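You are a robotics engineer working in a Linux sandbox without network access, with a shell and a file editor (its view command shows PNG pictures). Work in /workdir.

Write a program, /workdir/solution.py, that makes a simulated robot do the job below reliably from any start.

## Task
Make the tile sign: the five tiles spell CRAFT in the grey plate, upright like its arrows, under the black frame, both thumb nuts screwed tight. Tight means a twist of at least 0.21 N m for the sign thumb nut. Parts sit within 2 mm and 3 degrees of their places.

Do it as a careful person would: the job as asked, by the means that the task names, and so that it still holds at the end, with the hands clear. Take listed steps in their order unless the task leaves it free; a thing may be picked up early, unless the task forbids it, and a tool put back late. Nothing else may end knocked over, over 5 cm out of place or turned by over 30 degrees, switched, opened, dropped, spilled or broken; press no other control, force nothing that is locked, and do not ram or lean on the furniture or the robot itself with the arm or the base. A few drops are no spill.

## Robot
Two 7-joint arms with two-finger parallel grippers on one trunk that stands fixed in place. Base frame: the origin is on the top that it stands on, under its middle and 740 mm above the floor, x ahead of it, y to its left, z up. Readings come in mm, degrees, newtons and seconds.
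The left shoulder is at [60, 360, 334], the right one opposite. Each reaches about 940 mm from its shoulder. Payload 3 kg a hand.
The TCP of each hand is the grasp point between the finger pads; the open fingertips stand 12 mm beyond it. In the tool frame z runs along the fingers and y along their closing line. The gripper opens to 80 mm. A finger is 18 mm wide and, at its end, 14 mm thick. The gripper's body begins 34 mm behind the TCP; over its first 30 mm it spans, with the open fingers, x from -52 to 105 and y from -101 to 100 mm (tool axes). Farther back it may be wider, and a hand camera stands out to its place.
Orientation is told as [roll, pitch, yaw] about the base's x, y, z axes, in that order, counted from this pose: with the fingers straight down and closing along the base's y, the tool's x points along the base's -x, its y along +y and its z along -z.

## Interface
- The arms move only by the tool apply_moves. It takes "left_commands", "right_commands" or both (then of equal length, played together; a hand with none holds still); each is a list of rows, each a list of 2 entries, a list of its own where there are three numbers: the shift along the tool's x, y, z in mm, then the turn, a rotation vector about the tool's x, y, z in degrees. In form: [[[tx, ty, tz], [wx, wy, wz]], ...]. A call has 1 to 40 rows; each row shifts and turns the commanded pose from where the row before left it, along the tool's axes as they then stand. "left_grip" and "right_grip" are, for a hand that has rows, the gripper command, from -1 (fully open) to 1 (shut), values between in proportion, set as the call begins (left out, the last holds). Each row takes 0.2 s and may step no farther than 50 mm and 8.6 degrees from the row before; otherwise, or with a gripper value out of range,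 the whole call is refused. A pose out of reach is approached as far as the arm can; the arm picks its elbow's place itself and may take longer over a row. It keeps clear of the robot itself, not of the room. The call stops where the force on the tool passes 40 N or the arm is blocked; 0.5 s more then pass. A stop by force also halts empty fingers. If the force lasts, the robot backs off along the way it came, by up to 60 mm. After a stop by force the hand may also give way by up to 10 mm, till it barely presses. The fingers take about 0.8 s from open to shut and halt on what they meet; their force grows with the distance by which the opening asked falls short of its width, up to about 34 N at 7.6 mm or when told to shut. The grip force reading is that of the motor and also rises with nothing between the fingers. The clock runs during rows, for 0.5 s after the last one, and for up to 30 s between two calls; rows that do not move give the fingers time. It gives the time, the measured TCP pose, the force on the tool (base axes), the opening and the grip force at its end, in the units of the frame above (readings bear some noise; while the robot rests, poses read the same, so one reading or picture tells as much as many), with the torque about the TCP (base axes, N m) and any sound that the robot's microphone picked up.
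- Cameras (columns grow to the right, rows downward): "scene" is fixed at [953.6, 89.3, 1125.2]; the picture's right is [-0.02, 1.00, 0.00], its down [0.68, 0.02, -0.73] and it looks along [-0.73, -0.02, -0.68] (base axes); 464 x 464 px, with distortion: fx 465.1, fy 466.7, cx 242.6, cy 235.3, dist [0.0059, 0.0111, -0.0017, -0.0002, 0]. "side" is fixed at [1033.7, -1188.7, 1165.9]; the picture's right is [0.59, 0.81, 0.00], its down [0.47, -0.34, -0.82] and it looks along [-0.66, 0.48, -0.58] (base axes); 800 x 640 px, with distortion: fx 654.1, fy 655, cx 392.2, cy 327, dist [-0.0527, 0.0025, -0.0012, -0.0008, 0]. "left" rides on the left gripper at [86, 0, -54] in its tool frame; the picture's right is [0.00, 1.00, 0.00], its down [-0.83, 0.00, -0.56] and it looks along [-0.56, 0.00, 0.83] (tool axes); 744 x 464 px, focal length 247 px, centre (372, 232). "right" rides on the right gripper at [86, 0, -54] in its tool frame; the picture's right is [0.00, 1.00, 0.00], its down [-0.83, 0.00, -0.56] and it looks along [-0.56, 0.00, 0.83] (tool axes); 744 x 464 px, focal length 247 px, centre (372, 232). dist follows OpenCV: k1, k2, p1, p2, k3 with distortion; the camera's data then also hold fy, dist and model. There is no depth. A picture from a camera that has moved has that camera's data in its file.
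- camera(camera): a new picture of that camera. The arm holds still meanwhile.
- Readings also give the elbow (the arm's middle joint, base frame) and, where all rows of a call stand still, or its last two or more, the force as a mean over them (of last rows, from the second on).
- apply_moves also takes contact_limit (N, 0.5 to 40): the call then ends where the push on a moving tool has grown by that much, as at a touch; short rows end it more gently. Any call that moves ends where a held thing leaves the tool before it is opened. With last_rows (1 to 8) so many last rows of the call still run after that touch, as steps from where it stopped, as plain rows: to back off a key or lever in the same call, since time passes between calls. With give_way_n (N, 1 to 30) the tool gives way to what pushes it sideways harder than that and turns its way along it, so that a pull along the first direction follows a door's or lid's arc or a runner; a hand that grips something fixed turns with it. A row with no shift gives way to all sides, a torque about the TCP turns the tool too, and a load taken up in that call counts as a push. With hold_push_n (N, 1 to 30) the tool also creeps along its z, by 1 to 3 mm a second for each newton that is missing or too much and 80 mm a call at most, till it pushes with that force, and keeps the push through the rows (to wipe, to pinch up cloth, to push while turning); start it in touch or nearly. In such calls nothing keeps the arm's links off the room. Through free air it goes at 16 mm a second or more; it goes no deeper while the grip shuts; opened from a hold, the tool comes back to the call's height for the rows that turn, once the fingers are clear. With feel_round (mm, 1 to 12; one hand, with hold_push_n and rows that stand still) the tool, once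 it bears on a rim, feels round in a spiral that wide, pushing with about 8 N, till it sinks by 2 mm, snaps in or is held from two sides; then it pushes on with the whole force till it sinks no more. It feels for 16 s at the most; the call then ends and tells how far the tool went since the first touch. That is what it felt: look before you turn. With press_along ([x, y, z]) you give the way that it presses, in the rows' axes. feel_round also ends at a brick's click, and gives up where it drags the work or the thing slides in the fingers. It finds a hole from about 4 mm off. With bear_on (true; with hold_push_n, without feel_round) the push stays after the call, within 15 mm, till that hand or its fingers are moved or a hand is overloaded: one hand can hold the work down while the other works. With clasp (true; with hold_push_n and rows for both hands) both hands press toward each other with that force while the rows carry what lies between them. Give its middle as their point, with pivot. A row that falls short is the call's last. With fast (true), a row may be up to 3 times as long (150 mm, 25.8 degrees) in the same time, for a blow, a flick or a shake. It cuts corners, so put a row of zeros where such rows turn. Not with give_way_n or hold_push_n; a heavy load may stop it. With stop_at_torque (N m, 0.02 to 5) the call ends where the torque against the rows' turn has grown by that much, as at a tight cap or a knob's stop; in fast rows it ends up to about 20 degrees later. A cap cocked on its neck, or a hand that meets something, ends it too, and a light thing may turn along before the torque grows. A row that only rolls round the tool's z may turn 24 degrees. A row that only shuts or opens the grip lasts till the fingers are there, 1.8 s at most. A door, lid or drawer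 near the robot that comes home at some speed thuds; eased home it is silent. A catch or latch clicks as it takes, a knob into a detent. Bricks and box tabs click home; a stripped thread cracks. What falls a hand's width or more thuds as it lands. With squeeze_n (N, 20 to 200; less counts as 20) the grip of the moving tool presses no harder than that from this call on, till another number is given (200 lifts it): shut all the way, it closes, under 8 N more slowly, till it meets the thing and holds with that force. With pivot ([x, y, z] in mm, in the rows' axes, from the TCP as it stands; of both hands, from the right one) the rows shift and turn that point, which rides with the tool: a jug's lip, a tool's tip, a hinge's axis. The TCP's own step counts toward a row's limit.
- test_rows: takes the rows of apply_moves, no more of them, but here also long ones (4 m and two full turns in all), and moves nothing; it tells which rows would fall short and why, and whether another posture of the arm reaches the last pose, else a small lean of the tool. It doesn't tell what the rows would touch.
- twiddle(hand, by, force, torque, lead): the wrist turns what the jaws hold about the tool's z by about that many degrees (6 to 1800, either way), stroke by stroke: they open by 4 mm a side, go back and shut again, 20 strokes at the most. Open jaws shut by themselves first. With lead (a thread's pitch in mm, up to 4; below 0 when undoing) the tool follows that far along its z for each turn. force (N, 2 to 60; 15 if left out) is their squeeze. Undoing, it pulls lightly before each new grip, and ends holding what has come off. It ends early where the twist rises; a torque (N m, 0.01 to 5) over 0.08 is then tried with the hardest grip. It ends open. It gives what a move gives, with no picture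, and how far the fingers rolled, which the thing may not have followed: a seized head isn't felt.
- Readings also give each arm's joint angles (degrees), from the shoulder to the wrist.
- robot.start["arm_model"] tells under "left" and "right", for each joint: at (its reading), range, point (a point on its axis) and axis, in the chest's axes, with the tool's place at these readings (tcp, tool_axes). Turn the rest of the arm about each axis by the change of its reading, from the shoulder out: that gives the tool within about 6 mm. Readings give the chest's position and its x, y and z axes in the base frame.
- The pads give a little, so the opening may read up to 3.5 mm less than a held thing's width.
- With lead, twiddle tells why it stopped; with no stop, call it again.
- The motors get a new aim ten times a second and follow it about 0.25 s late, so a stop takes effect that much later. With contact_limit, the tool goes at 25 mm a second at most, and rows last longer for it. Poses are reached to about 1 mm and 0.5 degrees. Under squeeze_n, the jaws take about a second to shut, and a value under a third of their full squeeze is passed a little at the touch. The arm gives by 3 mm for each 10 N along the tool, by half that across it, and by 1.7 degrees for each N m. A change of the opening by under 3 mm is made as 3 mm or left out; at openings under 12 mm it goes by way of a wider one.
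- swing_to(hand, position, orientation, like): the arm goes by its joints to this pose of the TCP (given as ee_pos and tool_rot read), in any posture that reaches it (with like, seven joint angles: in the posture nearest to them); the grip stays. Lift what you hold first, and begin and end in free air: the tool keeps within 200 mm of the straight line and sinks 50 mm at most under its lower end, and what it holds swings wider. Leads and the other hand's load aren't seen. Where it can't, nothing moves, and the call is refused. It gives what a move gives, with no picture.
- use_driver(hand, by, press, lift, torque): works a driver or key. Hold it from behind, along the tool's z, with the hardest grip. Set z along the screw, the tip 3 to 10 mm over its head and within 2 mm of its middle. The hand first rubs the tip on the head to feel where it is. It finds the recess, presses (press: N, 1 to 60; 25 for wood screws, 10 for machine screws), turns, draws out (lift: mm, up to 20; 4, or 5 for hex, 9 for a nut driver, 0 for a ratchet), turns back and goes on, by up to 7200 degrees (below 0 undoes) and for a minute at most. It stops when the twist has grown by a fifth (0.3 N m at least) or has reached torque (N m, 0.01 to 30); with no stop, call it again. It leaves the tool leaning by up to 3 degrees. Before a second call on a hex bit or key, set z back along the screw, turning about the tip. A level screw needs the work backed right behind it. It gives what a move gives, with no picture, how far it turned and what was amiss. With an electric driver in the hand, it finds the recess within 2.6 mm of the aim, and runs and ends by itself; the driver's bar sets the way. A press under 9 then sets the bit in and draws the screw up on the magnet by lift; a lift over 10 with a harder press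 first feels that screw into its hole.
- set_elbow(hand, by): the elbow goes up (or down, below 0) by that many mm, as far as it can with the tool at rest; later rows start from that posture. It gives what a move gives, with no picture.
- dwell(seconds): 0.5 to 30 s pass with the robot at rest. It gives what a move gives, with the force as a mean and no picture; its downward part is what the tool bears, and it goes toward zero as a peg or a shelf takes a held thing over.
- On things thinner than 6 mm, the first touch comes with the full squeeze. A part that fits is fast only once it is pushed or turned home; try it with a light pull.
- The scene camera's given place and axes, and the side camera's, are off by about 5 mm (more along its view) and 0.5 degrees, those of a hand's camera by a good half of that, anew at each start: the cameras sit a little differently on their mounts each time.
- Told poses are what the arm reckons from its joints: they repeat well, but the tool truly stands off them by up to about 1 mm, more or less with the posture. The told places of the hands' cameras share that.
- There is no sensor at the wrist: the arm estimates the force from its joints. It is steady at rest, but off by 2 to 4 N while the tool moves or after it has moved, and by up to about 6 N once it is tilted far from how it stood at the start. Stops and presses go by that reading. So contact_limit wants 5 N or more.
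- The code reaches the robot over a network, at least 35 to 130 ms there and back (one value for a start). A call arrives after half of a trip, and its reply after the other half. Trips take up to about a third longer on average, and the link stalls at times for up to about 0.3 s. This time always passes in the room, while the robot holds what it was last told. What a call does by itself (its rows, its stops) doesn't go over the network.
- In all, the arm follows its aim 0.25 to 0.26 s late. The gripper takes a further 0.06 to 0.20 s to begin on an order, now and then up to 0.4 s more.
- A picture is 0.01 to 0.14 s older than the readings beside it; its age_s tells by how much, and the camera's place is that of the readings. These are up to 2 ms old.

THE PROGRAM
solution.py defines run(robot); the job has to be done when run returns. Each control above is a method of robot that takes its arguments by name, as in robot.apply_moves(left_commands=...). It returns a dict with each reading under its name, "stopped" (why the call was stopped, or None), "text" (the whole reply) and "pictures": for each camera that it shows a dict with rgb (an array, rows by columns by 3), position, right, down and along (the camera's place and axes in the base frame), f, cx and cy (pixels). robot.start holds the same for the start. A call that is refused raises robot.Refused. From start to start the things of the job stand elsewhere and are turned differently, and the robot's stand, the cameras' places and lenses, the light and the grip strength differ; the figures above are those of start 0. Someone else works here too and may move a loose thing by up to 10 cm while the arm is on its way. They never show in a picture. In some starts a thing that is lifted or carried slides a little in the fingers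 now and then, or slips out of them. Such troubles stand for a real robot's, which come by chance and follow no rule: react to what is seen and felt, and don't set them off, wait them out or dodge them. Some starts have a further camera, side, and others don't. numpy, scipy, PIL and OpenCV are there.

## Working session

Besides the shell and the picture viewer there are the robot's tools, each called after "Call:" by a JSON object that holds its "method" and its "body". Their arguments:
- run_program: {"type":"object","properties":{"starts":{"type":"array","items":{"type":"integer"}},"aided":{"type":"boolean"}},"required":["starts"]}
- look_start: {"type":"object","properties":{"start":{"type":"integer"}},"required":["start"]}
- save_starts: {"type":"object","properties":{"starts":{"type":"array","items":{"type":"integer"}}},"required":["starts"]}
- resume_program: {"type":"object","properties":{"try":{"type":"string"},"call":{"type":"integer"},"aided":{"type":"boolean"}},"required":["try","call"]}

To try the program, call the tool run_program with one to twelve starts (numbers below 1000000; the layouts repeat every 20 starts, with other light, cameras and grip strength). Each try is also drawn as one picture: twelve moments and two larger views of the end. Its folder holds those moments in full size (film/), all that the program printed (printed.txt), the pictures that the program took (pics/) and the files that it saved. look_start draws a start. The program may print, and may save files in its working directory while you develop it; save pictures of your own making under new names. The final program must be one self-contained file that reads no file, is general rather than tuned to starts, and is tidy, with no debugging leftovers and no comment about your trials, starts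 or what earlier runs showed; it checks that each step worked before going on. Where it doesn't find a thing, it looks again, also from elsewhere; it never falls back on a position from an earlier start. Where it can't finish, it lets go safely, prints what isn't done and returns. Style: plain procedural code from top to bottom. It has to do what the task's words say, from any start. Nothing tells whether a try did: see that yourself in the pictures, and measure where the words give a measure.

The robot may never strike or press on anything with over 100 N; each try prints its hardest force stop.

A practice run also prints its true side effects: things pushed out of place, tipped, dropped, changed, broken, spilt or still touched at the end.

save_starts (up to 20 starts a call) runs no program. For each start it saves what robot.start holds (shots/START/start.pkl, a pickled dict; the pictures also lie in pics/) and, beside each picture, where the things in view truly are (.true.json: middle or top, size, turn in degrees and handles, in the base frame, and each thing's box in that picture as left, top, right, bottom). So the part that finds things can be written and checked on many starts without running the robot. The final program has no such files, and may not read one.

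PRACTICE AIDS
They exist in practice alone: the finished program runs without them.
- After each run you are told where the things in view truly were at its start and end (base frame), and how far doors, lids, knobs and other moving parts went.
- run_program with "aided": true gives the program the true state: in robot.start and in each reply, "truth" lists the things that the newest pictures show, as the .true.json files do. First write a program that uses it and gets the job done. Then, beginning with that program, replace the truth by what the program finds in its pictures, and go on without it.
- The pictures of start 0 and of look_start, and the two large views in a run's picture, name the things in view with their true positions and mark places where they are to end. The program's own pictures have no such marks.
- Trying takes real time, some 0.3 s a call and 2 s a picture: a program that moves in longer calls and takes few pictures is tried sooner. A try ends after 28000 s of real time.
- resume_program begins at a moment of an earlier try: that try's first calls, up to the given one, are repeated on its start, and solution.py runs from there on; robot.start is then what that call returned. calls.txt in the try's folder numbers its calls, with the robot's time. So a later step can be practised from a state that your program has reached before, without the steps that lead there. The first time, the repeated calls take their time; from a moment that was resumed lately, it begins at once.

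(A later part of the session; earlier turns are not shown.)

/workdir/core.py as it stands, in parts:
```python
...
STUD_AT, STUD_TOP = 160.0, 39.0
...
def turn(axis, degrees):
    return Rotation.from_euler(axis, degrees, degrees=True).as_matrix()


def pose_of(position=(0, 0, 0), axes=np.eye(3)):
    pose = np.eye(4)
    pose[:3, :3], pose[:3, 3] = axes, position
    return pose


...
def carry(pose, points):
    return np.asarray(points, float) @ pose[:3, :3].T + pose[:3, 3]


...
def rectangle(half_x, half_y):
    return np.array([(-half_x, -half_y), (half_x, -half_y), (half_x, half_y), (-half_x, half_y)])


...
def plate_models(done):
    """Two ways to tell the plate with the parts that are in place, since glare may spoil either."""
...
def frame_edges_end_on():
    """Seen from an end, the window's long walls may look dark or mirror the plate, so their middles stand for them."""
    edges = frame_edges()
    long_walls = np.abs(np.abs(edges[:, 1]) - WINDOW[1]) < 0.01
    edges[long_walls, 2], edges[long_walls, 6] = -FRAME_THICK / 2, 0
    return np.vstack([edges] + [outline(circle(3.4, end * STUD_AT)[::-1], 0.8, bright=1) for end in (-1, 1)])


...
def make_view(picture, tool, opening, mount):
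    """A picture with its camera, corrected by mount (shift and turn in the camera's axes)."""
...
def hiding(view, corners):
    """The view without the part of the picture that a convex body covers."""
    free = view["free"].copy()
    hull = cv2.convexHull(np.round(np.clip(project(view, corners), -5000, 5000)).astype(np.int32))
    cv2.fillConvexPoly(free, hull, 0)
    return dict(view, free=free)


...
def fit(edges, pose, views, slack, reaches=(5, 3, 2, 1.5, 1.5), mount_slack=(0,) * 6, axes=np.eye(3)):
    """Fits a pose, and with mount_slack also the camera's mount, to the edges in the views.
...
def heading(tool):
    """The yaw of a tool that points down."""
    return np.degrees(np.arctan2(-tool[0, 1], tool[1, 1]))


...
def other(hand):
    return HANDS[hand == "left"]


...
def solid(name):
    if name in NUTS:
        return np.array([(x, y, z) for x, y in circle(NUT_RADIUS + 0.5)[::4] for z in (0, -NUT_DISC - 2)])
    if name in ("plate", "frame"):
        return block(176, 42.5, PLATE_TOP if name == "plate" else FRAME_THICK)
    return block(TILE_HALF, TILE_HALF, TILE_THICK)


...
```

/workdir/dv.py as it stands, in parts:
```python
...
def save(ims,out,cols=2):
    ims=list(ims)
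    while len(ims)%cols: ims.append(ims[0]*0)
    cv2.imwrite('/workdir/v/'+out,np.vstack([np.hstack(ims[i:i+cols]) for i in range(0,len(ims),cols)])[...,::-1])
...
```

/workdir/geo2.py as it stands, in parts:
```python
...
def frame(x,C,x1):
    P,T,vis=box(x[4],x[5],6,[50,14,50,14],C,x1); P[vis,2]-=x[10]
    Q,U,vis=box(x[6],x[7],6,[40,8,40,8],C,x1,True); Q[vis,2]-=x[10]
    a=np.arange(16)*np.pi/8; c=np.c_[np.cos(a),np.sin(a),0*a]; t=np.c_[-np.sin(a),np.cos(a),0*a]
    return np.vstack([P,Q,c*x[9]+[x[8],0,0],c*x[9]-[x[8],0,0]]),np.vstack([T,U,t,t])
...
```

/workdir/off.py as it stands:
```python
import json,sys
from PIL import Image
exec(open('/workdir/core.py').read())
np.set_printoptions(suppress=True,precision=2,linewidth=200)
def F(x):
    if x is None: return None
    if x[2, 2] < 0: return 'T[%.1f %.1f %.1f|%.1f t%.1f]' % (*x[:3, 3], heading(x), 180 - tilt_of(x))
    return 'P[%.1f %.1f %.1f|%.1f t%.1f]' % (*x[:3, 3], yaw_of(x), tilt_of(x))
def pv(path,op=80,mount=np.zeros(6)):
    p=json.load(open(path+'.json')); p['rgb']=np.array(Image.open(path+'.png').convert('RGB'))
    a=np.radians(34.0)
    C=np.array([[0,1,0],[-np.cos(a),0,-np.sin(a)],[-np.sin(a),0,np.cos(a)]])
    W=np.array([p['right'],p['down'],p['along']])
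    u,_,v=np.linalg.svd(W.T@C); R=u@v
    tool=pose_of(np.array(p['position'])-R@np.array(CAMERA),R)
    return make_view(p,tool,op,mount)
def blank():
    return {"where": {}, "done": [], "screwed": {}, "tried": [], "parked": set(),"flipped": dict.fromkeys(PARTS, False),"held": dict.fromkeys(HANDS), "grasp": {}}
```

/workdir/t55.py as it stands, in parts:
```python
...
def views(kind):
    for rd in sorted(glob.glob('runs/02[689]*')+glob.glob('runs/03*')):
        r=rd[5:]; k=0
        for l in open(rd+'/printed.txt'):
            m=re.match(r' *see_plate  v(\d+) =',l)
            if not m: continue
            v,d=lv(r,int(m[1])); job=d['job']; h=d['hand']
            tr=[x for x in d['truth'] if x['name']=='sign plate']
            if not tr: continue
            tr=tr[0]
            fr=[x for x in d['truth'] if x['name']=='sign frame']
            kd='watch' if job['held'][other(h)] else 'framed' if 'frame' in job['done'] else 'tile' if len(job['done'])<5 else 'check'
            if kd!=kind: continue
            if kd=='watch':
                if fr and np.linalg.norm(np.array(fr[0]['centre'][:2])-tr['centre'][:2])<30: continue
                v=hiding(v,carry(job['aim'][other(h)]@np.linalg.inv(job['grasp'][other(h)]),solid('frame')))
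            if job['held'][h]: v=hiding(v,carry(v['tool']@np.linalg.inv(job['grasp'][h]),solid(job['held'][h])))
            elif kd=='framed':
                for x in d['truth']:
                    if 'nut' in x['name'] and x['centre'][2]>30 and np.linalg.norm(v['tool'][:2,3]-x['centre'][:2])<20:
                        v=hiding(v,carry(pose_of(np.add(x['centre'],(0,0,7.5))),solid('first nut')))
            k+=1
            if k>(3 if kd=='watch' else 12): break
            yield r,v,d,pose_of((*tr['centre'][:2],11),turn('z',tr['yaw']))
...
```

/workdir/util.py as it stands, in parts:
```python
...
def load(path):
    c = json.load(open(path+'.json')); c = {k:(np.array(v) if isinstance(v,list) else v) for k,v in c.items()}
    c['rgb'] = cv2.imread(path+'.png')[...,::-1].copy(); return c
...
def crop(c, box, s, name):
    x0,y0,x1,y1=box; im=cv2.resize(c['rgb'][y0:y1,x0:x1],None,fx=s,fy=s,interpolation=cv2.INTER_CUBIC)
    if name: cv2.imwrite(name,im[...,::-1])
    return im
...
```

```bash
cd /workdir && python3 - <<'EOF'
from PIL import Image
fs=['213_left','216_left','221_left','239_left']
W=Image.new('RGB',(1488,928))
for i,f in enumerate(fs):
    W.paste(Image.open('runs/041_start305/pics/%s.png'%f).convert('RGB'),((i%2)*744,(i//2)*464))
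W.save('/tmp/m305.png')
EOF
./seg 042_start305 '>bring  frame' '^bring' 190 | cut -c1-190 | head -150
```

```text
>bring  frame  
 >pick_up  frame
  choose_grasp  frame = (right T[0.0 -33.2 2.0|-0.0 t0.0] True) 
  #159 201s r apply T[244.3 -86.0 66.1|88.8 t0.2] w31.5 q [ 56   5   0 168   0   8 -33] F [-1.1, -1.1, 0.7] G0  
  #160 202s r apply T[249.2 -77.8 135.7|88.8 t0.2] w31.5 q [ 55 -11   1 167   1  24 -33] F [-1.4, -1.3, -1.3] G0  
  #161 206s r swing T[376.9 11.0 135.2|-175.9 t0.1] w31.5 q [  45   10    4  140   -1   30 -134] F [-0.5, 0.1, 0.2] G0  
  spot  frame v162 [376.41  10.96  24.76] 25 = P[382.2 10.2 25.6|94.4 t0.0] 
  #163 209s r swing T[414.9 12.6 134.8|94.5 t0.3] w31.5 q [ 47  13  -1 135   1  32 -49] F [-0.1, -1.7, -0.3] G0  
  #165 210s r apply T[415.3 12.9 65.9|94.6 t0.3] w31.5 q [ 44  23   2 134  -1  24 -47] F [0.1, -2.7, 1.3] G0  
  #167 211s r apply T[415.1 12.8 41.6|94.6 t0.3] w31.5 q [ 44  27   2 133  -2  21 -47] F [1.3, -1.3, 0.1] G0  
  #168 212s r apply T[415.3 12.9 27.6|94.6 t0.3] w31.5 q [ 44  29   2 132  -2  19 -47] F [-0.5, -1.3, 2.2] G0  
  #169 214s r apply T[415.2 12.9 27.6|94.6 t0.2] w18.2 q [ 44  29   2 132  -2  19 -47] F [-0.5, -1.3, 2.3] G22 [] 
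 pick_up  = (right True) 
 >lay_frame  right
  #171 215s r apply T[415.4 12.8 65.8|94.6 t0.2] w18.2 q [ 44  23   2 134  -2  24 -47] F [-0.8, -1.8, -0.5] G21  
  #172 216s l apply T[430.0 390.0 539.8|-0.1 t0.1] w79.4 q [ -4 -32   0 119   0  93  -4] F [1.9, 0.3, 1.3] G0  
  #173 221s l swing T[251.1 246.3 134.6|-91.4 t0.1] w79.4 q [ -54  -16   74  160 -147  -29   78] F [-0.3, 0.6, 0.1] G0  
  #175 222s l apply T[250.9 246.2 100.8|-91.4 t0.0] w79.4 q [ -78  -15   96  161 -139  -23   69] F [0.0, 0.2, 0.8] G0  
  see_plate  v176 = True P[246.0 30.1 11.2|-91.6 t0.0]
  #178 224s r apply T[279.2 29.1 66.1|88.6 t0.1] w18.2 q [ 56  16   4 147  -4  17 -26] F [0.6, -1.1, -0.7] G21  
  see_frame_in_hand  right = True T[-1.2 -34.1 1.7|0.5 t0.2]P[245.2 31.4 64.4|88.1 t0.1][]
   #180 225s r apply T[280.3 28.1 58.2|90.0 t0.1] w18.2 q [ 56  17   4 147  -4  16 -27] F [-0.9, -1.1, 0.5] G21  
   #181 226s r apply T[280.2 27.8 53.6|88.6 t0.1] w18.2 q [ 57  18   3 146  -4  16 -25] F [0.7, -2.4, 0.0] G21  
  see_frame_in_hand  right = True T[-1.4 -34.2 1.3|0.4 t0.0]P[246.1 30.2 52.2|88.2 t0.1][]
   #183 227s r apply T[280.0 27.9 53.4|90.2 t0.2] w18.2 q [ 56  18   3 146  -5  15 -26] F [0.3, -2.8, -0.6] G21  
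   #184 228s r apply T[280.5 27.8 48.6|88.8 t0.0] w18.2 q [ 56  19   3 146  -4  15 -26] F [-1.3, -2.8, -2.0] G21  
   #185 230s r apply T[280.5 28.9 44.8|88.8 t0.1] w18.2 q [ 56  20   3 146  -4  14 -25] F [-1.7, -0.2, 1.9] G21  ST 5 (right hand): 
  sink  right 40.45 = 4.35 
  #187 232s r apply T[415.0 12.5 65.9|94.6 t0.3] w18.2 q [ 42  23   4 134  -4  23 -46] F [-0.8, 0.7, -0.9] G21  
  #188 233s l apply T[251.0 246.2 100.8|-91.4 t0.0] w79.4 q [ -78  -15   96  161 -139  -23   69] F [0.4, 0.3, 0.8] G0  
  #190 234s l apply T[251.6 244.8 100.7|-91.4 t0.0] w79.4 q [ -78  -15   96  161 -139  -23   69] F [0.9, 0.0, 1.4] G0  
  see_plate  v191 = True P[246.1 30.4 11.1|-91.6 t0.0]
  #193 237s r apply T[280.7 27.4 66.1|88.9 t0.2] w18.2 q [ 54  16   6 147  -5  18 -25] F [0.3, -2.6, -0.8] G20  
  see_frame_in_hand  right = True T[-1.4 -34.1 1.0|0.3 t0.1]P[246.6 29.6 65.2|88.6 t0.3][]
   #195 238s r apply T[280.2 28.1 57.4|90.0 t0.1] w18.2 q [ 54  18   6 146  -6  16 -25] F [-0.2, -3.4, -1.4] G21  
   #196 239s r apply T[280.1 28.1 53.4|88.4 t0.1] w18.2 q [ 54  18   5 146  -6  16 -24] F [-1.5, -0.5, -1.0] G21  
  see_frame_in_hand  right = True T[-1.2 -34.2 0.7|0.3 t0.2]P[245.9 30.5 52.6|88.1 t0.3][]
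   #198 240s r apply T[280.1 28.1 52.9|90.0 t0.1] w18.2 q [ 54  18   5 146  -6  16 -25] F [-0.6, -1.3, 0.0] G21  
   #199 241s r apply T[280.2 28.2 49.2|88.5 t0.2] w18.2 q [ 56  19   4 146  -3  15 -26] F [-0.6, -2.9, 0.4] G21  
   #200 242s r apply T[280.0 27.8 52.7|90.4 t0.1] w18.2 q [ 56  18   4 146  -4  15 -27] F [-1.0, -1.6, -1.2] G22  
   #201 243s r apply T[280.2 28.0 48.9|89.0 t0.1] w18.2 q [ 56  19   3 146  -4  15 -26] F [-0.9, -1.7, -1.2] G21  
   #202 244s r apply T[280.1 28.1 52.5|90.0 t0.1] w18.2 q [ 56  18   4 146  -4  15 -26] F [-0.4, -1.3, -0.6] G21  
   #203 245s r apply T[280.5 28.1 48.9|88.6 t0.1] w18.2 q [ 57  19   3 146  -4  15 -25] F [-2.2, -2.1, -1.0] G21  
   #204 246s r apply T[279.8 28.9 40.9|88.6 t0.4] w18.2 q [ 56  20   3 146  -4  13 -25] F [1.0, 0.5, 0.3] G21  
  sink  right 39.89 = 1.01 
  see_frame_in_hand  right = True T[-1.7 -34.0 0.6|0.3 t0.9]P[245.9 31.6 40.3|88.3 t1.3][]
  #207 249s r apply T[415.2 12.2 66.1|94.5 t0.2] w18.2 q [ 42  23   4 134  -4  23 -45] F [-1.0, -3.6, -1.5] G21  
  #208 250s l apply T[251.6 244.8 100.7|-91.4 t0.1] w79.4 q [ -78  -15   96  161 -139  -23   68] F [0.1, -0.1, 1.5] G0  
  #210 252s l apply T[251.6 244.8 100.7|-91.4 t0.1] w79.4 q [ -78  -15   96  161 -139  -23   68] F [0.2, -0.2, 1.3] G0  
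  see_plate  v211 = True P[245.8 29.6 11.1|-91.7 t0.0]
  #213 254s r apply T[279.3 26.2 65.9|88.5 t0.8] w18.2 q [ 54  16   5 147  -6  18 -24] F [-0.7, -1.8, 0.3] G21  
  see_frame_in_hand  right = True T[-1.1 -34.1 0.4|0.1 t1.5]P[245.2 28.3 65.4|88.4 t0.7][]
   #215 255s r apply T[280.0 26.4 56.6|90.0 t1.6] w18.2 q [ 55  18   5 146  -7  18 -24] F [0.3, -1.8, 0.1] G21  
   #216 256s r apply T[280.1 26.6 52.9|88.6 t1.6] w18.2 q [ 55  18   4 146  -7  18 -23] F [-0.4, -2.3, 1.5] G21  
  see_frame_in_hand  right = True T[-1.1 -33.9 0.5|0.2 t1.5]P[246.2 28.6 52.4|88.4 t0.1][]
   #218 257s r apply T[279.7 26.7 52.3|89.8 t1.6] w18.2 q [ 55  18   4 146  -8  17 -23] F [-0.2, -3.2, -1.1] G21  
   #219 258s r apply T[280.0 26.5 48.7|88.5 t1.5] w18.2 q [ 55  19   4 146  -7  17 -22] F [0.4, -1.4, 0.4] G21  
   #220 259s r apply T[279.9 26.1 46.3|88.5 t1.5] w18.2 q [ 55  19   4 146  -7  16 -23] F [-0.5, -0.9, 0.3] G21  ST 3 (right hand): 
  sink  right 39.62 = 6.68 
  #222 262s r apply T[415.2 12.9 65.5|94.6 t0.2] w18.2 q [ 41  23   5 134  -5  24 -44] F [-0.6, -2.3, -1.4] G21  
  #223 262s l apply T[251.6 244.8 100.7|-91.4 t0.1] w79.4 q [ -78  -15   96  161 -139  -23   68] F [0.3, -0.2, 1.3] G0  
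  #225 264s l apply T[251.1 244.0 100.8|-91.4 t0.0] w79.4 q [ -78  -15   96  161 -139  -23   69] F [1.9, 0.5, 0.6] G0  
  see_plate  v226 = True P[245.8 29.4 11.1|-91.7 t0.0]
  #228 266s r apply T[279.1 27.6 65.9|88.4 t1.6] w18.2 q [ 53  16   6 146  -7  20 -22] F [0.3, -3.2, -1.5] G21  
  see_frame_in_hand  right = True T[-1.3 -34.1 0.2|0.1 t1.3]P[245.0 30.0 65.8|88.2 t0.4][]
   #230 268s r apply T[279.8 28.0 56.0|89.7 t1.2] w18.2 q [ 53  18   6 146  -8  18 -23] F [1.8, 0.2, 0.4] G21  
   #231 269s r apply T[279.6 27.8 52.4|88.4 t1.2] w18.2 q [ 54  18   5 146  -8  17 -21] F [-0.3, -3.9, -0.4] G21  
  see_frame_in_hand  right = True T[-1.2 -34.2 0.2|0.2 t1.2]P[245.5 30.0 52.1|88.2 t0.2][]
   #233 270s r apply T[279.8 27.8 51.7|89.7 t1.0] w18.2 q [ 53  19   6 146  -8  17 -23] F [-0.8, -2.5, -0.7] G21  
   #234 271s r apply T[279.9 27.9 47.1|88.3 t1.0] w18.2 q [ 53  19   6 146  -8  16 -22] F [-1.4, -2.0, -1.2] G21  
   #235 272s r apply T[280.1 27.8 51.8|90.2 t1.0] w18.2 q [ 53  19   6 146  -9  17 -23] F [-0.8, -0.9, -0.9] G21  
   #236 272s r apply T[279.3 28.3 47.5|88.9 t1.0] w18.2 q [ 54  19   5 146  -9  16 -21] F [-0.6, -1.9, -0.6] G21  
   #237 273s r apply T[279.8 28.2 51.3|89.9 t1.5] w18.2 q [ 54  19   6 146  -9  17 -22] F [-1.0, -2.1, -0.3] G21  
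   #238 274s r apply T[279.8 28.1 47.3|88.5 t1.4] w18.2 q [ 54  19   6 145  -9  17 -21] F [-1.0, -2.2, 0.2] G21  
   #239 276s r apply T[279.8 28.6 38.7|88.5 t1.3] w18.2 q [ 54  21   5 145  -9  16 -21] F [-0.5, -2.7, 0.2] G21  
  sink  right 39.30 = -0.60 
  see_frame_in_hand  right = True T[-1.2 -34.1 0.0|0.2 t1.2]P[245.7 30.8 38.7|88.3 t0.2][]
   #241 277s r apply T[280.1 28.3 33.4|88.5 t1.3] w18.2 q [ 54  22   5 145 -10  15 -21] F [-0.5, -1.9, -0.9] G21  
  sink  right 33.50 8 = -0.10 
  #242 278s r apply T[280.1 28.3 33.3|88.5 t1.3] w30.0 q [ 54  22   5 145 -10  15 -21] F [-0.7, -1.2, -0.4] G0  
  #243 279s r apply T[280.3 28.3 65.6|88.4 t1.2] w30.0 q [ 52  16   7 146  -8  19 -22] F [0.1, -1.7, 0.5] G0  
 lay_frame  = True 
  #244 280s l apply T[252.0 243.7 135.1|-91.5 t0.1] w79.4 q [ -55  -16   75  159 -146  -30   77] F [1.3, -0.1, 1.8] G0  
  #245 285s l swing T[429.7 390.3 540.0|0.1 t0.1] w79.4 q [ -6 -32   1 119   0  93  -5] F [0.7, 1.4, 1.6] G0  
  #246 286s r apply T[280.3 27.8 134.7|88.4 t1.1] w30.0 q [ 50   5  10 147  -3  29 -26] F [-1.8, -1.1, 0.5] G0  
  #247 289s r swing T[246.1 29.7 134.8|178.4 t0.2] w30.0 q [  46    3   18  150   -2   27 -112] F [-0.3, -1.5, -0.5] G0  
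  spot  frame v248 [246.02  30.47  33.44] 25 = P[246.3 28.4 27.0|88.5 t0.0] 
 check_frame  right frame = True 
bring  = True 
```

View /tmp/m305.png

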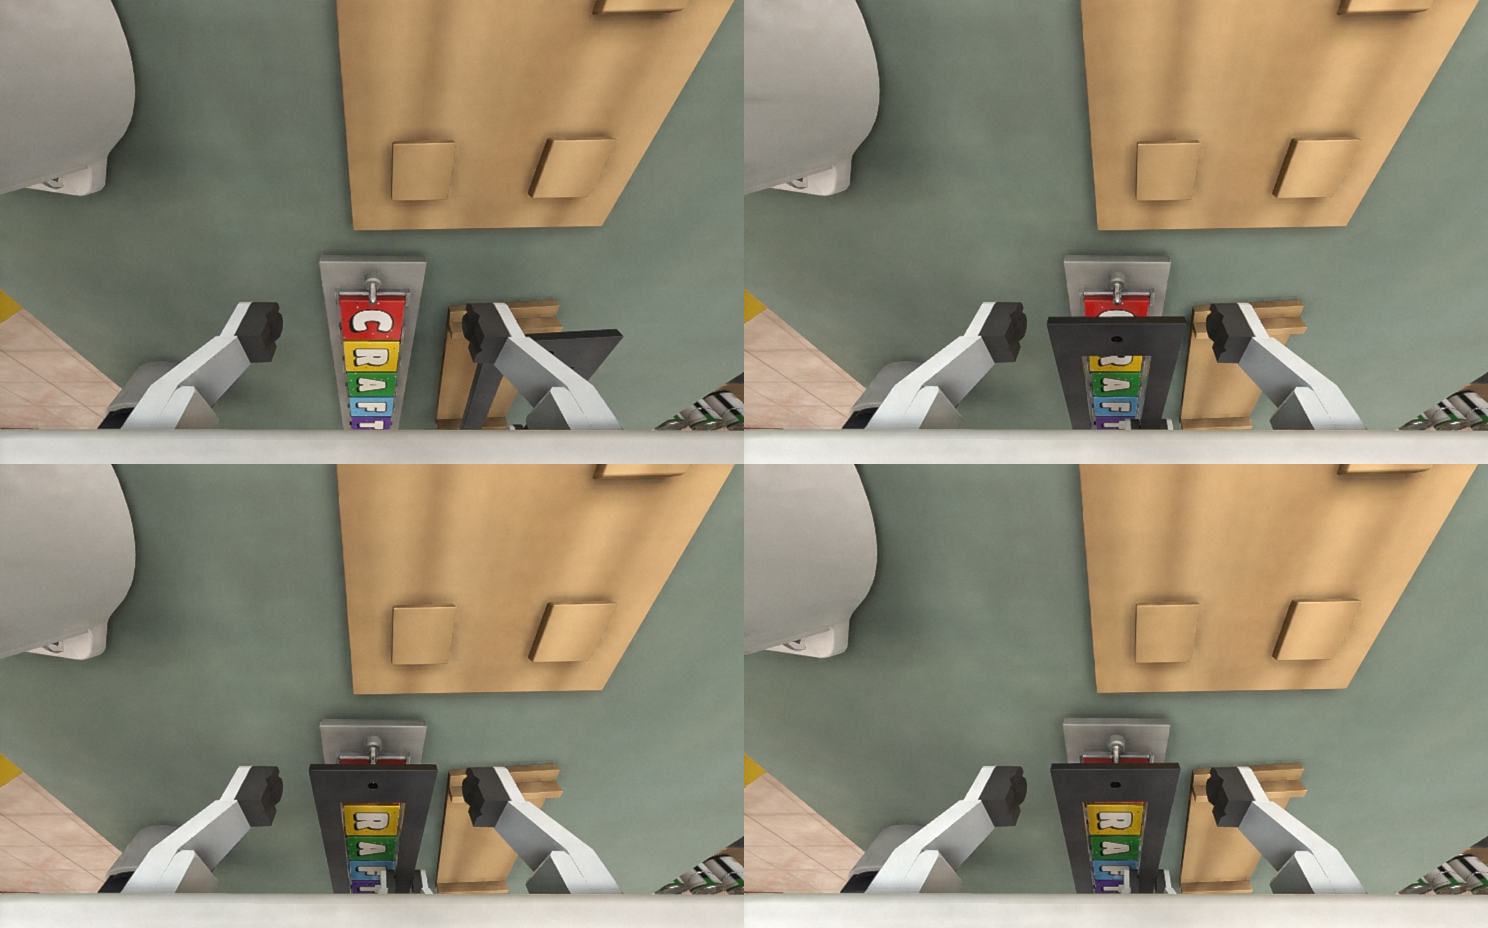

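```bash
cd /workdir && for d in runs/03[4-9]_* runs/042_*; do r=$(basename $d); [ -f $d/printed.txt ] || continue; echo -n "$r: "; sed -n '/>bring  frame/,/^bring/p' $d/printed.txt | awk '/see_plate/ {n++} / sink / {s=s" "$NF} /see_plate/ && !p {p=$0} /[lr] (apply|swing)/ {if(!p) last=$0} END {sub(/.*P\[/,"",p); sub(/.*T\[/,"",last); sub(/\].*/,"",last); print n, "|", s, "| plate", p, "watch", last}'; done; for d in runs/041_*; do echo -n "$(basename $d) "; grep -c camera $d/calls.txt; done
```

```text
034_start18:  |  | plate  watch 
035_start22: 1 |  0.25 1.19 | plate 262.5 42.0 11.0|-93.2 t0.0] watch 274.8 256.5 100.8|-93.2 t0.1
035_start23: 1 |  0.45 0.40 | plate 254.7 -61.2 10.9|-88.1 t0.0] watch 261.6 -275.9 101.2|91.7 t0.1
035_start24: 1 |  0.26 0.20 | plate 251.9 24.5 10.9|-84.6 t0.0] watch 270.9 -189.1 100.7|95.3 t0.0
035_start25: 1 |  -0.19 0.00 | plate 249.2 31.1 10.9|-91.9 t0.0] watch 240.8 -183.8 101.5|88.1 t0.3
035_start27: 3 |  4.30 4.82 -0.03 0.10 | plate 403.3 63.3 10.8|83.1 t0.0] watch 378.0 -148.5 100.7|83.2 t0.2
035_start28: 1 |  0.37 0.10 | plate 251.8 -74.9 11.1|-95.5 t0.0] watch 301.2 136.3 100.6|-95.6 t0.0
035_start38: 1 |  0.28 0.40 | plate 262.8 -57.5 11.1|-89.1 t0.0] watch 259.8 158.9 101.0|-89.3 t0.2
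035_start40: 1 |  -0.14 0.30 | plate 343.7 44.3 11.0|90.1 t0.0] watch 373.0 259.9 101.4|-89.8 t0.2
036_start121: 1 |  0.41 0.20 | plate 388.3 -65.8 11.0|91.5 t0.0] watch 382.6 149.9 101.2|-88.5 t0.1
036_start126: 1 |  0.16 0.40 | plate 436.0 12.4 11.0|100.0 t0.0] watch 472.9 -199.8 101.1|100.1 t0.1
036_start129: 1 |  -0.35 0.50 | plate 400.4 37.4 11.0|87.0 t0.0] watch 390.1 -176.7 100.9|87.0 t0.1
036_start130: 1 |  0.44 0.00 | plate 404.0 119.1 10.9|92.3 t0.0] watch 395.2 333.3 100.8|-87.6 t0.2
036_start131: 2 |  0.58 0.30 0.30 | plate 403.6 72.6 11.0|97.3 t0.0] watch 430.4 -139.6 100.7|97.3 t0.1
036_start132: 1 |  -0.12 0.10 | plate 398.8 124.8 11.0|85.9 t0.0] watch 383.4 -90.3 100.8|85.8 t0.1
036_start135: 1 |  -0.28 0.36 | plate 240.5 -69.6 10.9|98.0 t0.0] watch 270.3 -283.3 100.6|97.9 t0.1
036_start139: 1 |  0.39 0.10 | plate 388.5 -78.3 10.9|93.4 t0.0] watch 375.6 136.5 100.9|-86.8 t0.2
037_start126:  |  | plate  watch 
038_start126: 1 |  -0.47 -0.10 | plate 435.9 12.4 10.9|100.0 t0.0] watch 473.2 -200.6 101.1|100.2 t0.1
039_start143: 1 |  0.55 0.50 | plate 255.6 -60.5 11.0|-88.4 t0.0] watch 261.3 -276.2 101.1|91.8 t0.2
039_start144: 1 |  0.56 -0.10 | plate 253.3 23.5 11.0|-84.7 t0.0] watch 273.1 -190.9 100.9|95.3 t0.2
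039_start149: 1 |  -0.05 0.20 | plate 400.0 37.7 11.0|87.1 t0.0] watch 388.2 -177.3 101.0|87.3 t0.0
039_start152: 2 |  2.41 0.30 0.50 | plate 399.5 125.9 11.1|85.8 t0.0] watch 383.6 -88.1 101.1|85.9 t0.2
039_start157: 1 |  0.15 -0.10 | plate 386.6 91.8 10.9|94.0 t0.0] watch 401.2 -123.1 100.1|94.0 t0.1
039_start158: 1 |  0.20 0.20 | plate 264.0 -57.7 11.0|-88.9 t0.0] watch 259.6 157.6 100.7|-89.0 t0.1
039_start162: 1 |  -0.24 -0.30 | plate 262.8 41.2 10.9|-93.1 t0.0] watch 251.0 -173.4 101.1|87.2 t0.0
039_start167: 1 |  0.02 0.40 | plate 403.0 65.6 11.0|83.1 t0.0] watch 378.7 -149.0 101.1|83.2 t0.2
039_start169: 1 |  0.14 0.00 | plate 398.5 38.7 11.0|87.3 t0.0] watch 388.0 -176.4 100.8|86.9 t0.1
039_start179: 2 |  -0.01 -0.10 -0.33 | plate 389.4 -78.8 10.9|93.4 t0.0] watch 377.2 134.2 100.7|-86.6 t0.2
039_start180: 1 |  -0.52 -0.20 | plate 344.9 44.0 10.9|90.3 t0.0] watch 373.9 259.8 101.0|-89.8 t0.1
039_start198: 1 |  -0.40 0.50 | plate 265.3 -55.7 11.0|-89.0 t0.0] watch 261.5 159.1 100.8|-89.0 t0.2
042_start302: 1 |  0.25 -0.10 | plate 264.2 40.5 10.9|-93.2 t0.0] watch 251.6 -173.7 101.2|87.0 t0.1
042_start305: 4 |  4.35 1.01 6.68 -0.60 -0.10 | plate 246.0 30.1 11.2|-91.6 t0.0] watch 250.9 246.2 100.8|-91.4 t0.0
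041_start300 52
041_start301 63
041_start302 37
041_start303 47
041_start304 45
041_start305 106
041_start306 49
041_start307 45
041_start308 74
041_start309 51
041_start310 47
041_start311 46
```

```bash
cd /workdir && python3 - <<'EOF'
from PIL import Image
fs=['346_left','350_left','359_right','536_left','545_right','651_right']
W=Image.new('RGB',(1488,464*3))
for i,f in enumerate(fs):
    im=Image.open('runs/041_start305/pics/%s.png'%f).convert('RGB')
    if 'left' in f: im=im.crop((232,255,512,430)).resize((744,464),Image.LANCZOS)
    else: im=im.crop((90,40,650,390)).resize((744,464),Image.LANCZOS)
    W.paste(im,((i%2)*744,(i//2)*464))
W.save('/tmp/m305.png')
EOF
```

```text
(no output)
```

View /tmp/m305.png

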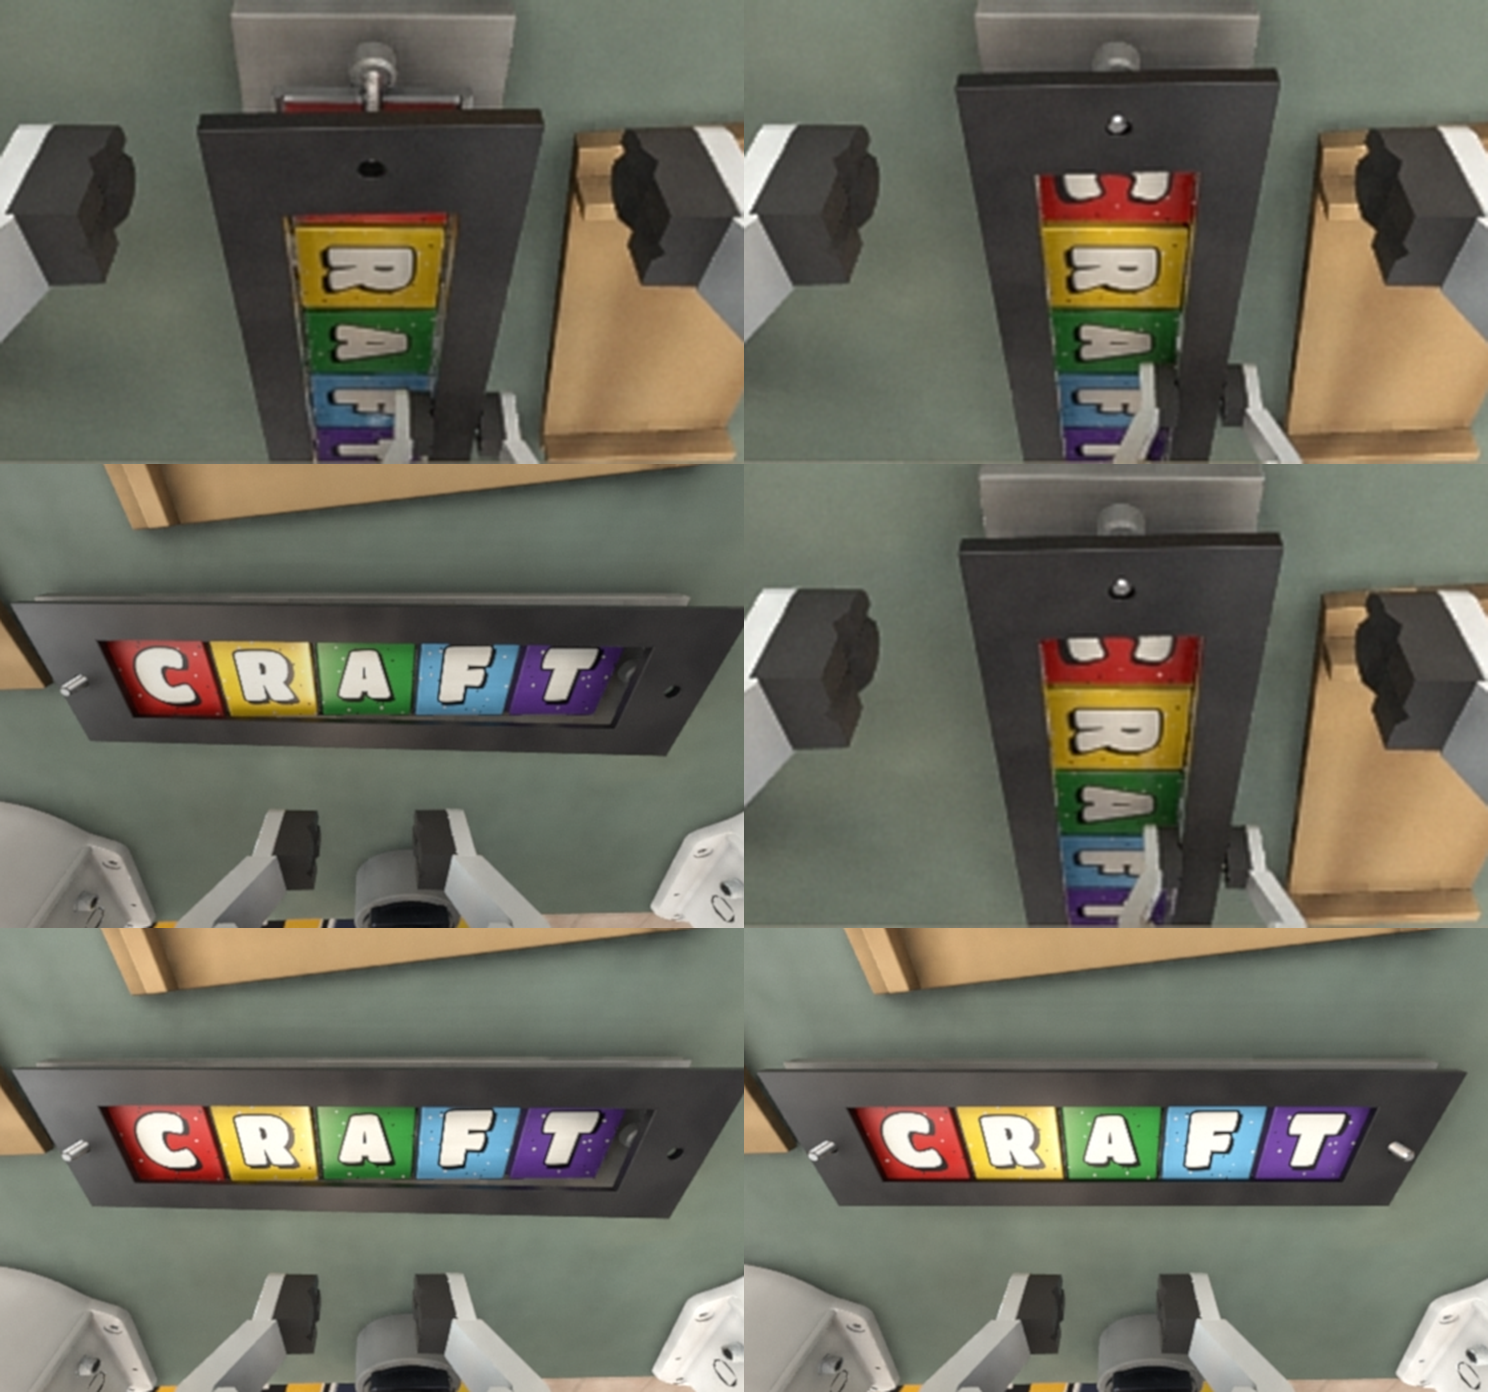

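```bash
cd /workdir && cat dv.py | head -40; cat > /tmp/f.py <<'EOF'
import glob,re,pickle,sys
exec(open('/workdir/off.py').read())
def lv(run,n):
    d=pickle.load(open('%s/v%03d.pkl'%(run,n),'rb'))
    im=cv2.imdecode(d['jpg'],1)
    p=dict(rgb=im,position=d['told'][0],right=d['told'][1][0],down=d['told'][1][1],along=d['told'][1][2],f=d['f'],cx=d['centre'][0]+.5,cy=d['centre'][1]+.5)
    v=make_view(p,d['tool'],d['opening'],d['mount']); v['image']=im.astype(np.float32); v['job']=d['job']; v['hand']=d['hand']
    return v
cases=[]
for run in sorted(glob.glob('/workdir/runs/03[5-9]_*')+glob.glob('/workdir/runs/042_*')):
    t=open(run+'/printed.txt').read()
    m=re.search(r'>bring  frame.*?\nbring',t,re.S)
    if not m: continue
    t=m.group(0)
    k=t.rfind('see_plate'); n=int(re.match(r'see_plate  v(\d+)',t[k:]).group(1))
    ns=sorted(int(f[-7:-4]) for f in glob.glob(run+'/v*.pkl'))
    i=ns.index(n); ids=ns[i:i+4]
    tools=[]
    for c in ids:
        j=pickle.load(open('%s/v%03d.pkl'%(run,c),'rb'))
        holder=other(j['hand'])
        last=[x for x in re.findall(r'#(\d+) \d+s (\w) \w+ T\[(\S+) (\S+) (\S+)\|(\S+) ',t) if int(x[0])<c and x[1]==holder[0]][-1]
        aim=j['job']['aim'][holder]
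        tool=pose_of([float(x) for x in last[2:5]],turn('z',float(last[5])-heading(aim))@aim[:3,:3])
        tools.append(tool)
    cases.append((run,ids,tools))
pickle.dump(cases,open('/tmp/cases.pkl','wb')); print(len(cases))
EOF
python3 /tmp/f.py
cat > /tmp/g.py <<'EOF'
exec(open('/tmp/f.py').read().split('cases=[]')[0])
cases=pickle.load(open('/tmp/cases.pkl','rb'))
def framefit(view,tool,expected,slack):
    view = hiding(view, carry(tool, [(x, y, z) for x, y in rectangle(30, 104) for z in (-32, -120)]))
    view = hiding(view, carry(tool, [(x, y, z) for x, y in rectangle(12, 32) for z in (13, -34)]))
    return fit(frame_edges_end_on(),expected,[view],slack,(4,2.5,1.5,1.5),axes=expected[:3,:3])
rows=[]
for run,ids,tools in cases:
    vs=[lv(run,n) for n in ids]; holder=other(vs[0]['hand'])
    plate=vs[1]['job']['where']['plate']; done=vs[0]['job']['done']
    out=np.sign((vs[0]['tool'][:3,3]-plate[:3,3])@plate[:3,0])
    v0=hiding(vs[0],carry(tools[0]@np.linalg.inv(vs[0]['job']['grasp'][holder]),solid('frame')))
    p2,_,sh,_=fit(plate_models(done)[0],plate,[v0],(6,6,2,0.05,0.05,3),(3,2,1.5,1.5),axes=plate[:3,:3])
    p3,_,sh3,_=fit(plate_models(done)[0],plate,[v0],(6,6,2,0.5,0.5,3),(3,2,1.5,1.5),axes=plate[:3,:3])
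    def rel(p,f):
        e=[carry(np.linalg.inv(p),carry(f,(s*STUD_AT,0,0))) for s in (1,-1)]
        e.sort(key=lambda q:-q[0]*out); near,far=e
        return np.array([near[0]*out-STUD_AT,near[1],far[1],near[2]-28,far[2]-28])
    exp=tools[3]@np.linalg.inv(vs[3]['job']['grasp'][holder])
    f1=framefit(vs[3],tools[3],exp,(2,1,.3,.1,1,.5))[0]
    f2=framefit(vs[3],tools[3],exp,(3,1,2,.1,1,.5))[0]
    r=np.concatenate([rel(plate,exp),rel(plate,f1),rel(p2,f2)[:3],rel(p3,f2)[:3],[p2[2,3]-11,f2[2,3]-exp[2,3]]]); rows.append(r)
    print(run[-12:].rjust(12),' '.join('%5.1f'%x+(' |' if i in(4,9,12,15) else '') for i,x in enumerate(r)))
rows=np.array(rows); print(rows.mean(0)); print(rows.std(0))
EOF
python3 /tmp/g.py
```

```text
import pickle,cv2,numpy as np,sys,os
exec(open('/workdir/core.py').read())
np.set_printoptions(suppress=True,precision=2,linewidth=200)
def lv(run,n):
    import glob
    d=pickle.load(open(glob.glob(f'/workdir/runs/{run:03d}_*/v{n:03d}.pkl')[0] if not isinstance(run,str) else f'/workdir/runs/{run}/v{n:03d}.pkl','rb'))
    im=cv2.imdecode(d['jpg'],1).astype(np.float32)
    pic={'rgb':im,'position':d['told'][0],'right':d['told'][1][0],'down':d['told'][1][1],'along':d['told'][1][2],'f':d['f'],'cx':d['centre'][0]+.5,'cy':d['centre'][1]+.5}
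    v=make_view(pic,d['tool'],d['opening'],d['mount']); v['image']=im; v['id']=n
    return v,d
def draw(v,items=(),s=2,box=None,label=None):
    im=np.clip(v['image'],0,255).astype(np.uint8)
    x0,y0,x1,y1=box or (0,0,im.shape[1],im.shape[0])
    im=cv2.resize(im[y0:y1,x0:x1],None,fx=s,fy=s,interpolation=cv2.INTER_CUBIC)
    for edges,pose in items:
        rows,hits,normals,found,sure,off=find_edges(v,edges,pose,3)
        px=project(v,carry(pose,rows[:,:3]))
        for p,f,su,o in zip(px,found,sure,off):
            c=(0,255,0) if f and abs(o)<0.9 else (255,0,0)
            if not su: c=(0,120,255) if c[0]==0 else (255,160,0)
            cv2.circle(im,tuple(int(round(t)) for t in ((p-(x0,y0)+.5)*s-.5)),1,c,-1)
    cv2.putText(im,label or 'v%d'%v['id'],(4,16),0,0.6,(255,255,0),2)
    return im
def save(ims,out,cols=2):
    ims=list(ims)
    while len(ims)%cols: ims.append(ims[0]*0)
    cv2.imwrite('/workdir/v/'+out,np.vstack([np.hstack(ims[i:i+cols]) for i in range(0,len(ims),cols)])[...,::-1])
def P(x):
    if x is None: return None
    return '[%.1f %.1f %.1f|%.1f t%.1f]' % (*x[:3, 3], yaw_of(x), tilt_of(x))
def withnow(v,d):
    job=d['job']; h=d['hand']
    job['now']={h+'_ee_pos':v['tool'][:3,3],h+'_tool_rot':Rotation.from_matrix(v['tool'][:3,:3]@DOWN).as_euler('xyz',degrees=True),h+'_gripper_width':d['opening']}
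    return job
31
/035_start22   0.3   0.4   0.2   0.2   0.2 |  -4.0   1.1   4.0  -6.4   6.5 |  -4.5   0.9  -0.0 |  -4.5   0.9  -0.0 |  -0.2  -7.4
/035_start23   0.6   0.5  -0.1   0.5   0.5 |   0.4   0.5  -0.1   0.3   0.9 |   1.6   0.5   0.2 |   1.8   0.7   0.4 |  -1.2   1.0
/035_start24  -0.1   0.6  -0.3   0.3   0.3 |  -0.3   0.6   1.1  -2.2   2.3 |   0.6   0.7   0.2 |   0.6   0.6   0.1 |  -0.7  -1.5
/035_start25  -0.2  -0.5  -0.2  -0.2  -0.2 |  -0.4  -0.3   0.4   0.1  -0.9 |   1.6  -0.3  -0.2 |   1.0  -0.4  -0.5 |  -1.3  -1.2
/035_start27  -1.2   0.8   0.4  -0.0  -0.0 |  -0.1   0.6  -0.2   1.2  -0.9 |   1.5   0.6  -0.3 |   1.2   0.8  -0.2 |  -1.0   0.6
/035_start28  -0.2  -0.2   0.5   0.4   0.4 |  -0.1  -0.1   0.4   0.1   0.6 |  -1.1  -0.2   0.3 |  -1.3   0.2   0.4 |   0.6  -0.1
/035_start38   0.5   0.1   0.3   0.3   0.3 |   1.3   0.3  -0.2  -0.1   1.1 |   0.5   0.3  -0.0 |   0.5   0.3   0.1 |   0.7   0.8
/035_start40  -0.1  -0.5  -0.3  -0.1  -0.1 |   0.2   0.1   0.9  -0.4   0.5 |   1.0  -0.1   0.5 |   1.2   0.1   0.6 |  -0.8   1.6
036_start121   0.1  -0.4  -0.2   0.4   0.4 |   0.1  -0.3  -0.0   0.9  -0.0 |   1.2  -0.3  -0.2 |   1.2  -0.3  -0.2 |  -0.6   0.3
036_start126   0.4   0.4   0.0   0.2   0.2 |   0.2   0.6   0.3  -0.1   0.4 |   0.5   0.6   0.3 |   0.5   0.9   0.6 |  -0.2   0.0
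036_start129  -0.1   0.4  -0.3  -0.4  -0.4 |  -0.2   0.2  -0.3   0.5  -0.7 |  -0.3   0.2  -0.0 |  -0.2   0.2   0.0 |   0.2   1.0
036_start130   0.2  -0.2  -0.0   0.4   0.4 |  -0.2  -0.1   0.4  -1.3   1.8 |   1.0  -0.0  -0.1 |   1.1  -0.0  -0.1 |  -1.4  -1.2
036_start131   0.7  -0.0  -0.2   0.3   0.3 |   0.4   0.3  -0.4   0.3   0.1 |   0.1   0.3  -0.3 |   0.1   0.3  -0.3 |   0.2  -0.2
036_start132  -0.0   0.1  -0.1  -0.1  -0.1 |   0.3  -0.3  -0.0  -0.0  -0.1 |   0.4  -0.2  -0.0 |   0.5   0.1   0.3 |  -0.0   0.2
036_start135  -0.0   0.4   0.3  -0.3  -0.3 |   0.1   0.2  -1.9  -0.6   0.1 |   2.2   0.1  -1.7 |   2.1  -0.2  -2.2 |  -1.4   0.0
036_start139  -0.3   0.3  -0.2   0.4   0.4 |  -0.1   0.3  -0.7  -0.3   1.1 |   1.7   0.4  -1.0 |   2.0   0.4  -1.0 |  -1.8   0.4
038_start126   0.8  -0.3  -0.1  -0.5  -0.5 |   0.7  -0.0   0.2  -0.8  -0.0 |   1.3  -0.0   0.2 |   1.2   0.1   0.3 |  -0.4   0.1
039_start143   0.1  -0.1  -0.7   0.6   0.6 |  -0.4  -0.0  -1.2   1.2   0.2 |  -0.0  -0.2   0.6 |  -0.4  -0.2   0.6 |  -0.3   2.1
039_start144  -0.2  -0.5  -0.1   0.6   0.6 |  -0.7  -0.2  -0.5  -0.5   1.6 |   1.0  -0.2  -0.4 |   1.4  -0.1  -0.4 |  -1.0   0.1
039_start149   0.2  -0.1   0.5  -0.1  -0.1 |   0.1   0.2   0.5  -0.1   0.2 |   0.2   0.2   0.4 |   0.1   0.2   0.4 |  -0.2   0.3
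039_start152   0.3   0.2   0.1   0.3   0.3 |   0.5   0.1  -0.1   1.1  -0.2 |  -0.2   0.2  -2.0 |  -0.0   0.1  -2.1 |   0.6   3.5
039_start157  -0.2   0.2   0.4   0.2   0.2 |  -0.4   0.1  -0.2   0.2  -0.0 |   0.1   0.1  -0.2 |  -0.0   0.3   0.0 |  -0.4  -0.2
039_start158   0.4   0.1  -0.1   0.2   0.2 |   0.2   0.1  -0.7  -0.1   0.6 |   0.1   0.1  -0.6 |  -0.0   0.2  -0.5 |   0.2   0.4
039_start162   0.2   0.0   0.4  -0.2  -0.2 |   0.3   0.1  -0.1  -0.9   0.3 |   0.4   0.2  -0.3 |   0.5   0.2  -0.3 |  -1.2  -0.5
039_start167  -0.0  -0.5  -0.2   0.0   0.0 |   0.5  -0.7  -0.3   0.6  -0.4 |   0.4  -0.7  -0.4 |   0.3  -0.7  -0.3 |   0.1   0.2
039_start169   0.3   0.0   0.6   0.1   0.1 |   0.5  -0.1  -0.2   0.9  -0.7 |   1.0  -0.0  -0.6 |   0.7   0.6   0.1 |  -0.2  -0.5
039_start179  -0.0  -0.2  -0.4  -0.1  -0.1 |  -0.6  -0.4   2.0  -0.3   0.4 |   1.6  -0.4   0.4 |   1.8  -0.6   0.2 |  -1.6   3.3
039_start180  -0.5  -0.1  -0.1  -0.5  -0.5 |  -0.6  -0.5  -0.6  -0.6  -0.7 |   2.5  -1.0  -0.7 |   2.2  -1.1  -1.0 |  -1.7  -0.2
039_start198   0.3  -0.2   0.1  -0.4  -0.4 |   0.5   0.5   0.1  -0.7  -0.0 |   0.2   0.5   0.1 |   0.4   0.6   0.3 |   0.2   0.2
042_start302  -0.5   0.1   0.0   0.3   0.3 |  -0.9   0.0   0.1  -0.6   0.7 |   0.4   0.1  -0.2 |   0.4   0.0  -0.3 |  -0.6  -0.8
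042_start305   1.3  -0.2  -0.1  -0.6  -0.6 |   1.4  -0.2  -0.1  -0.7  -0.2 |   0.3  -0.2   0.0 |   0.6  -0.3   0.0 |   0.8   0.5
[ 0.09  0.01 -0.    0.06  0.06 -0.05  0.09  0.08 -0.3   0.47  0.55  0.06 -0.2   0.54  0.13 -0.15 -0.48  0.09]
[0.45 0.34 0.29 0.32 0.32 0.89 0.37 0.97 1.33 1.33 1.19 0.4  0.57 1.22 0.45 0.65 0.74 1.74]
```

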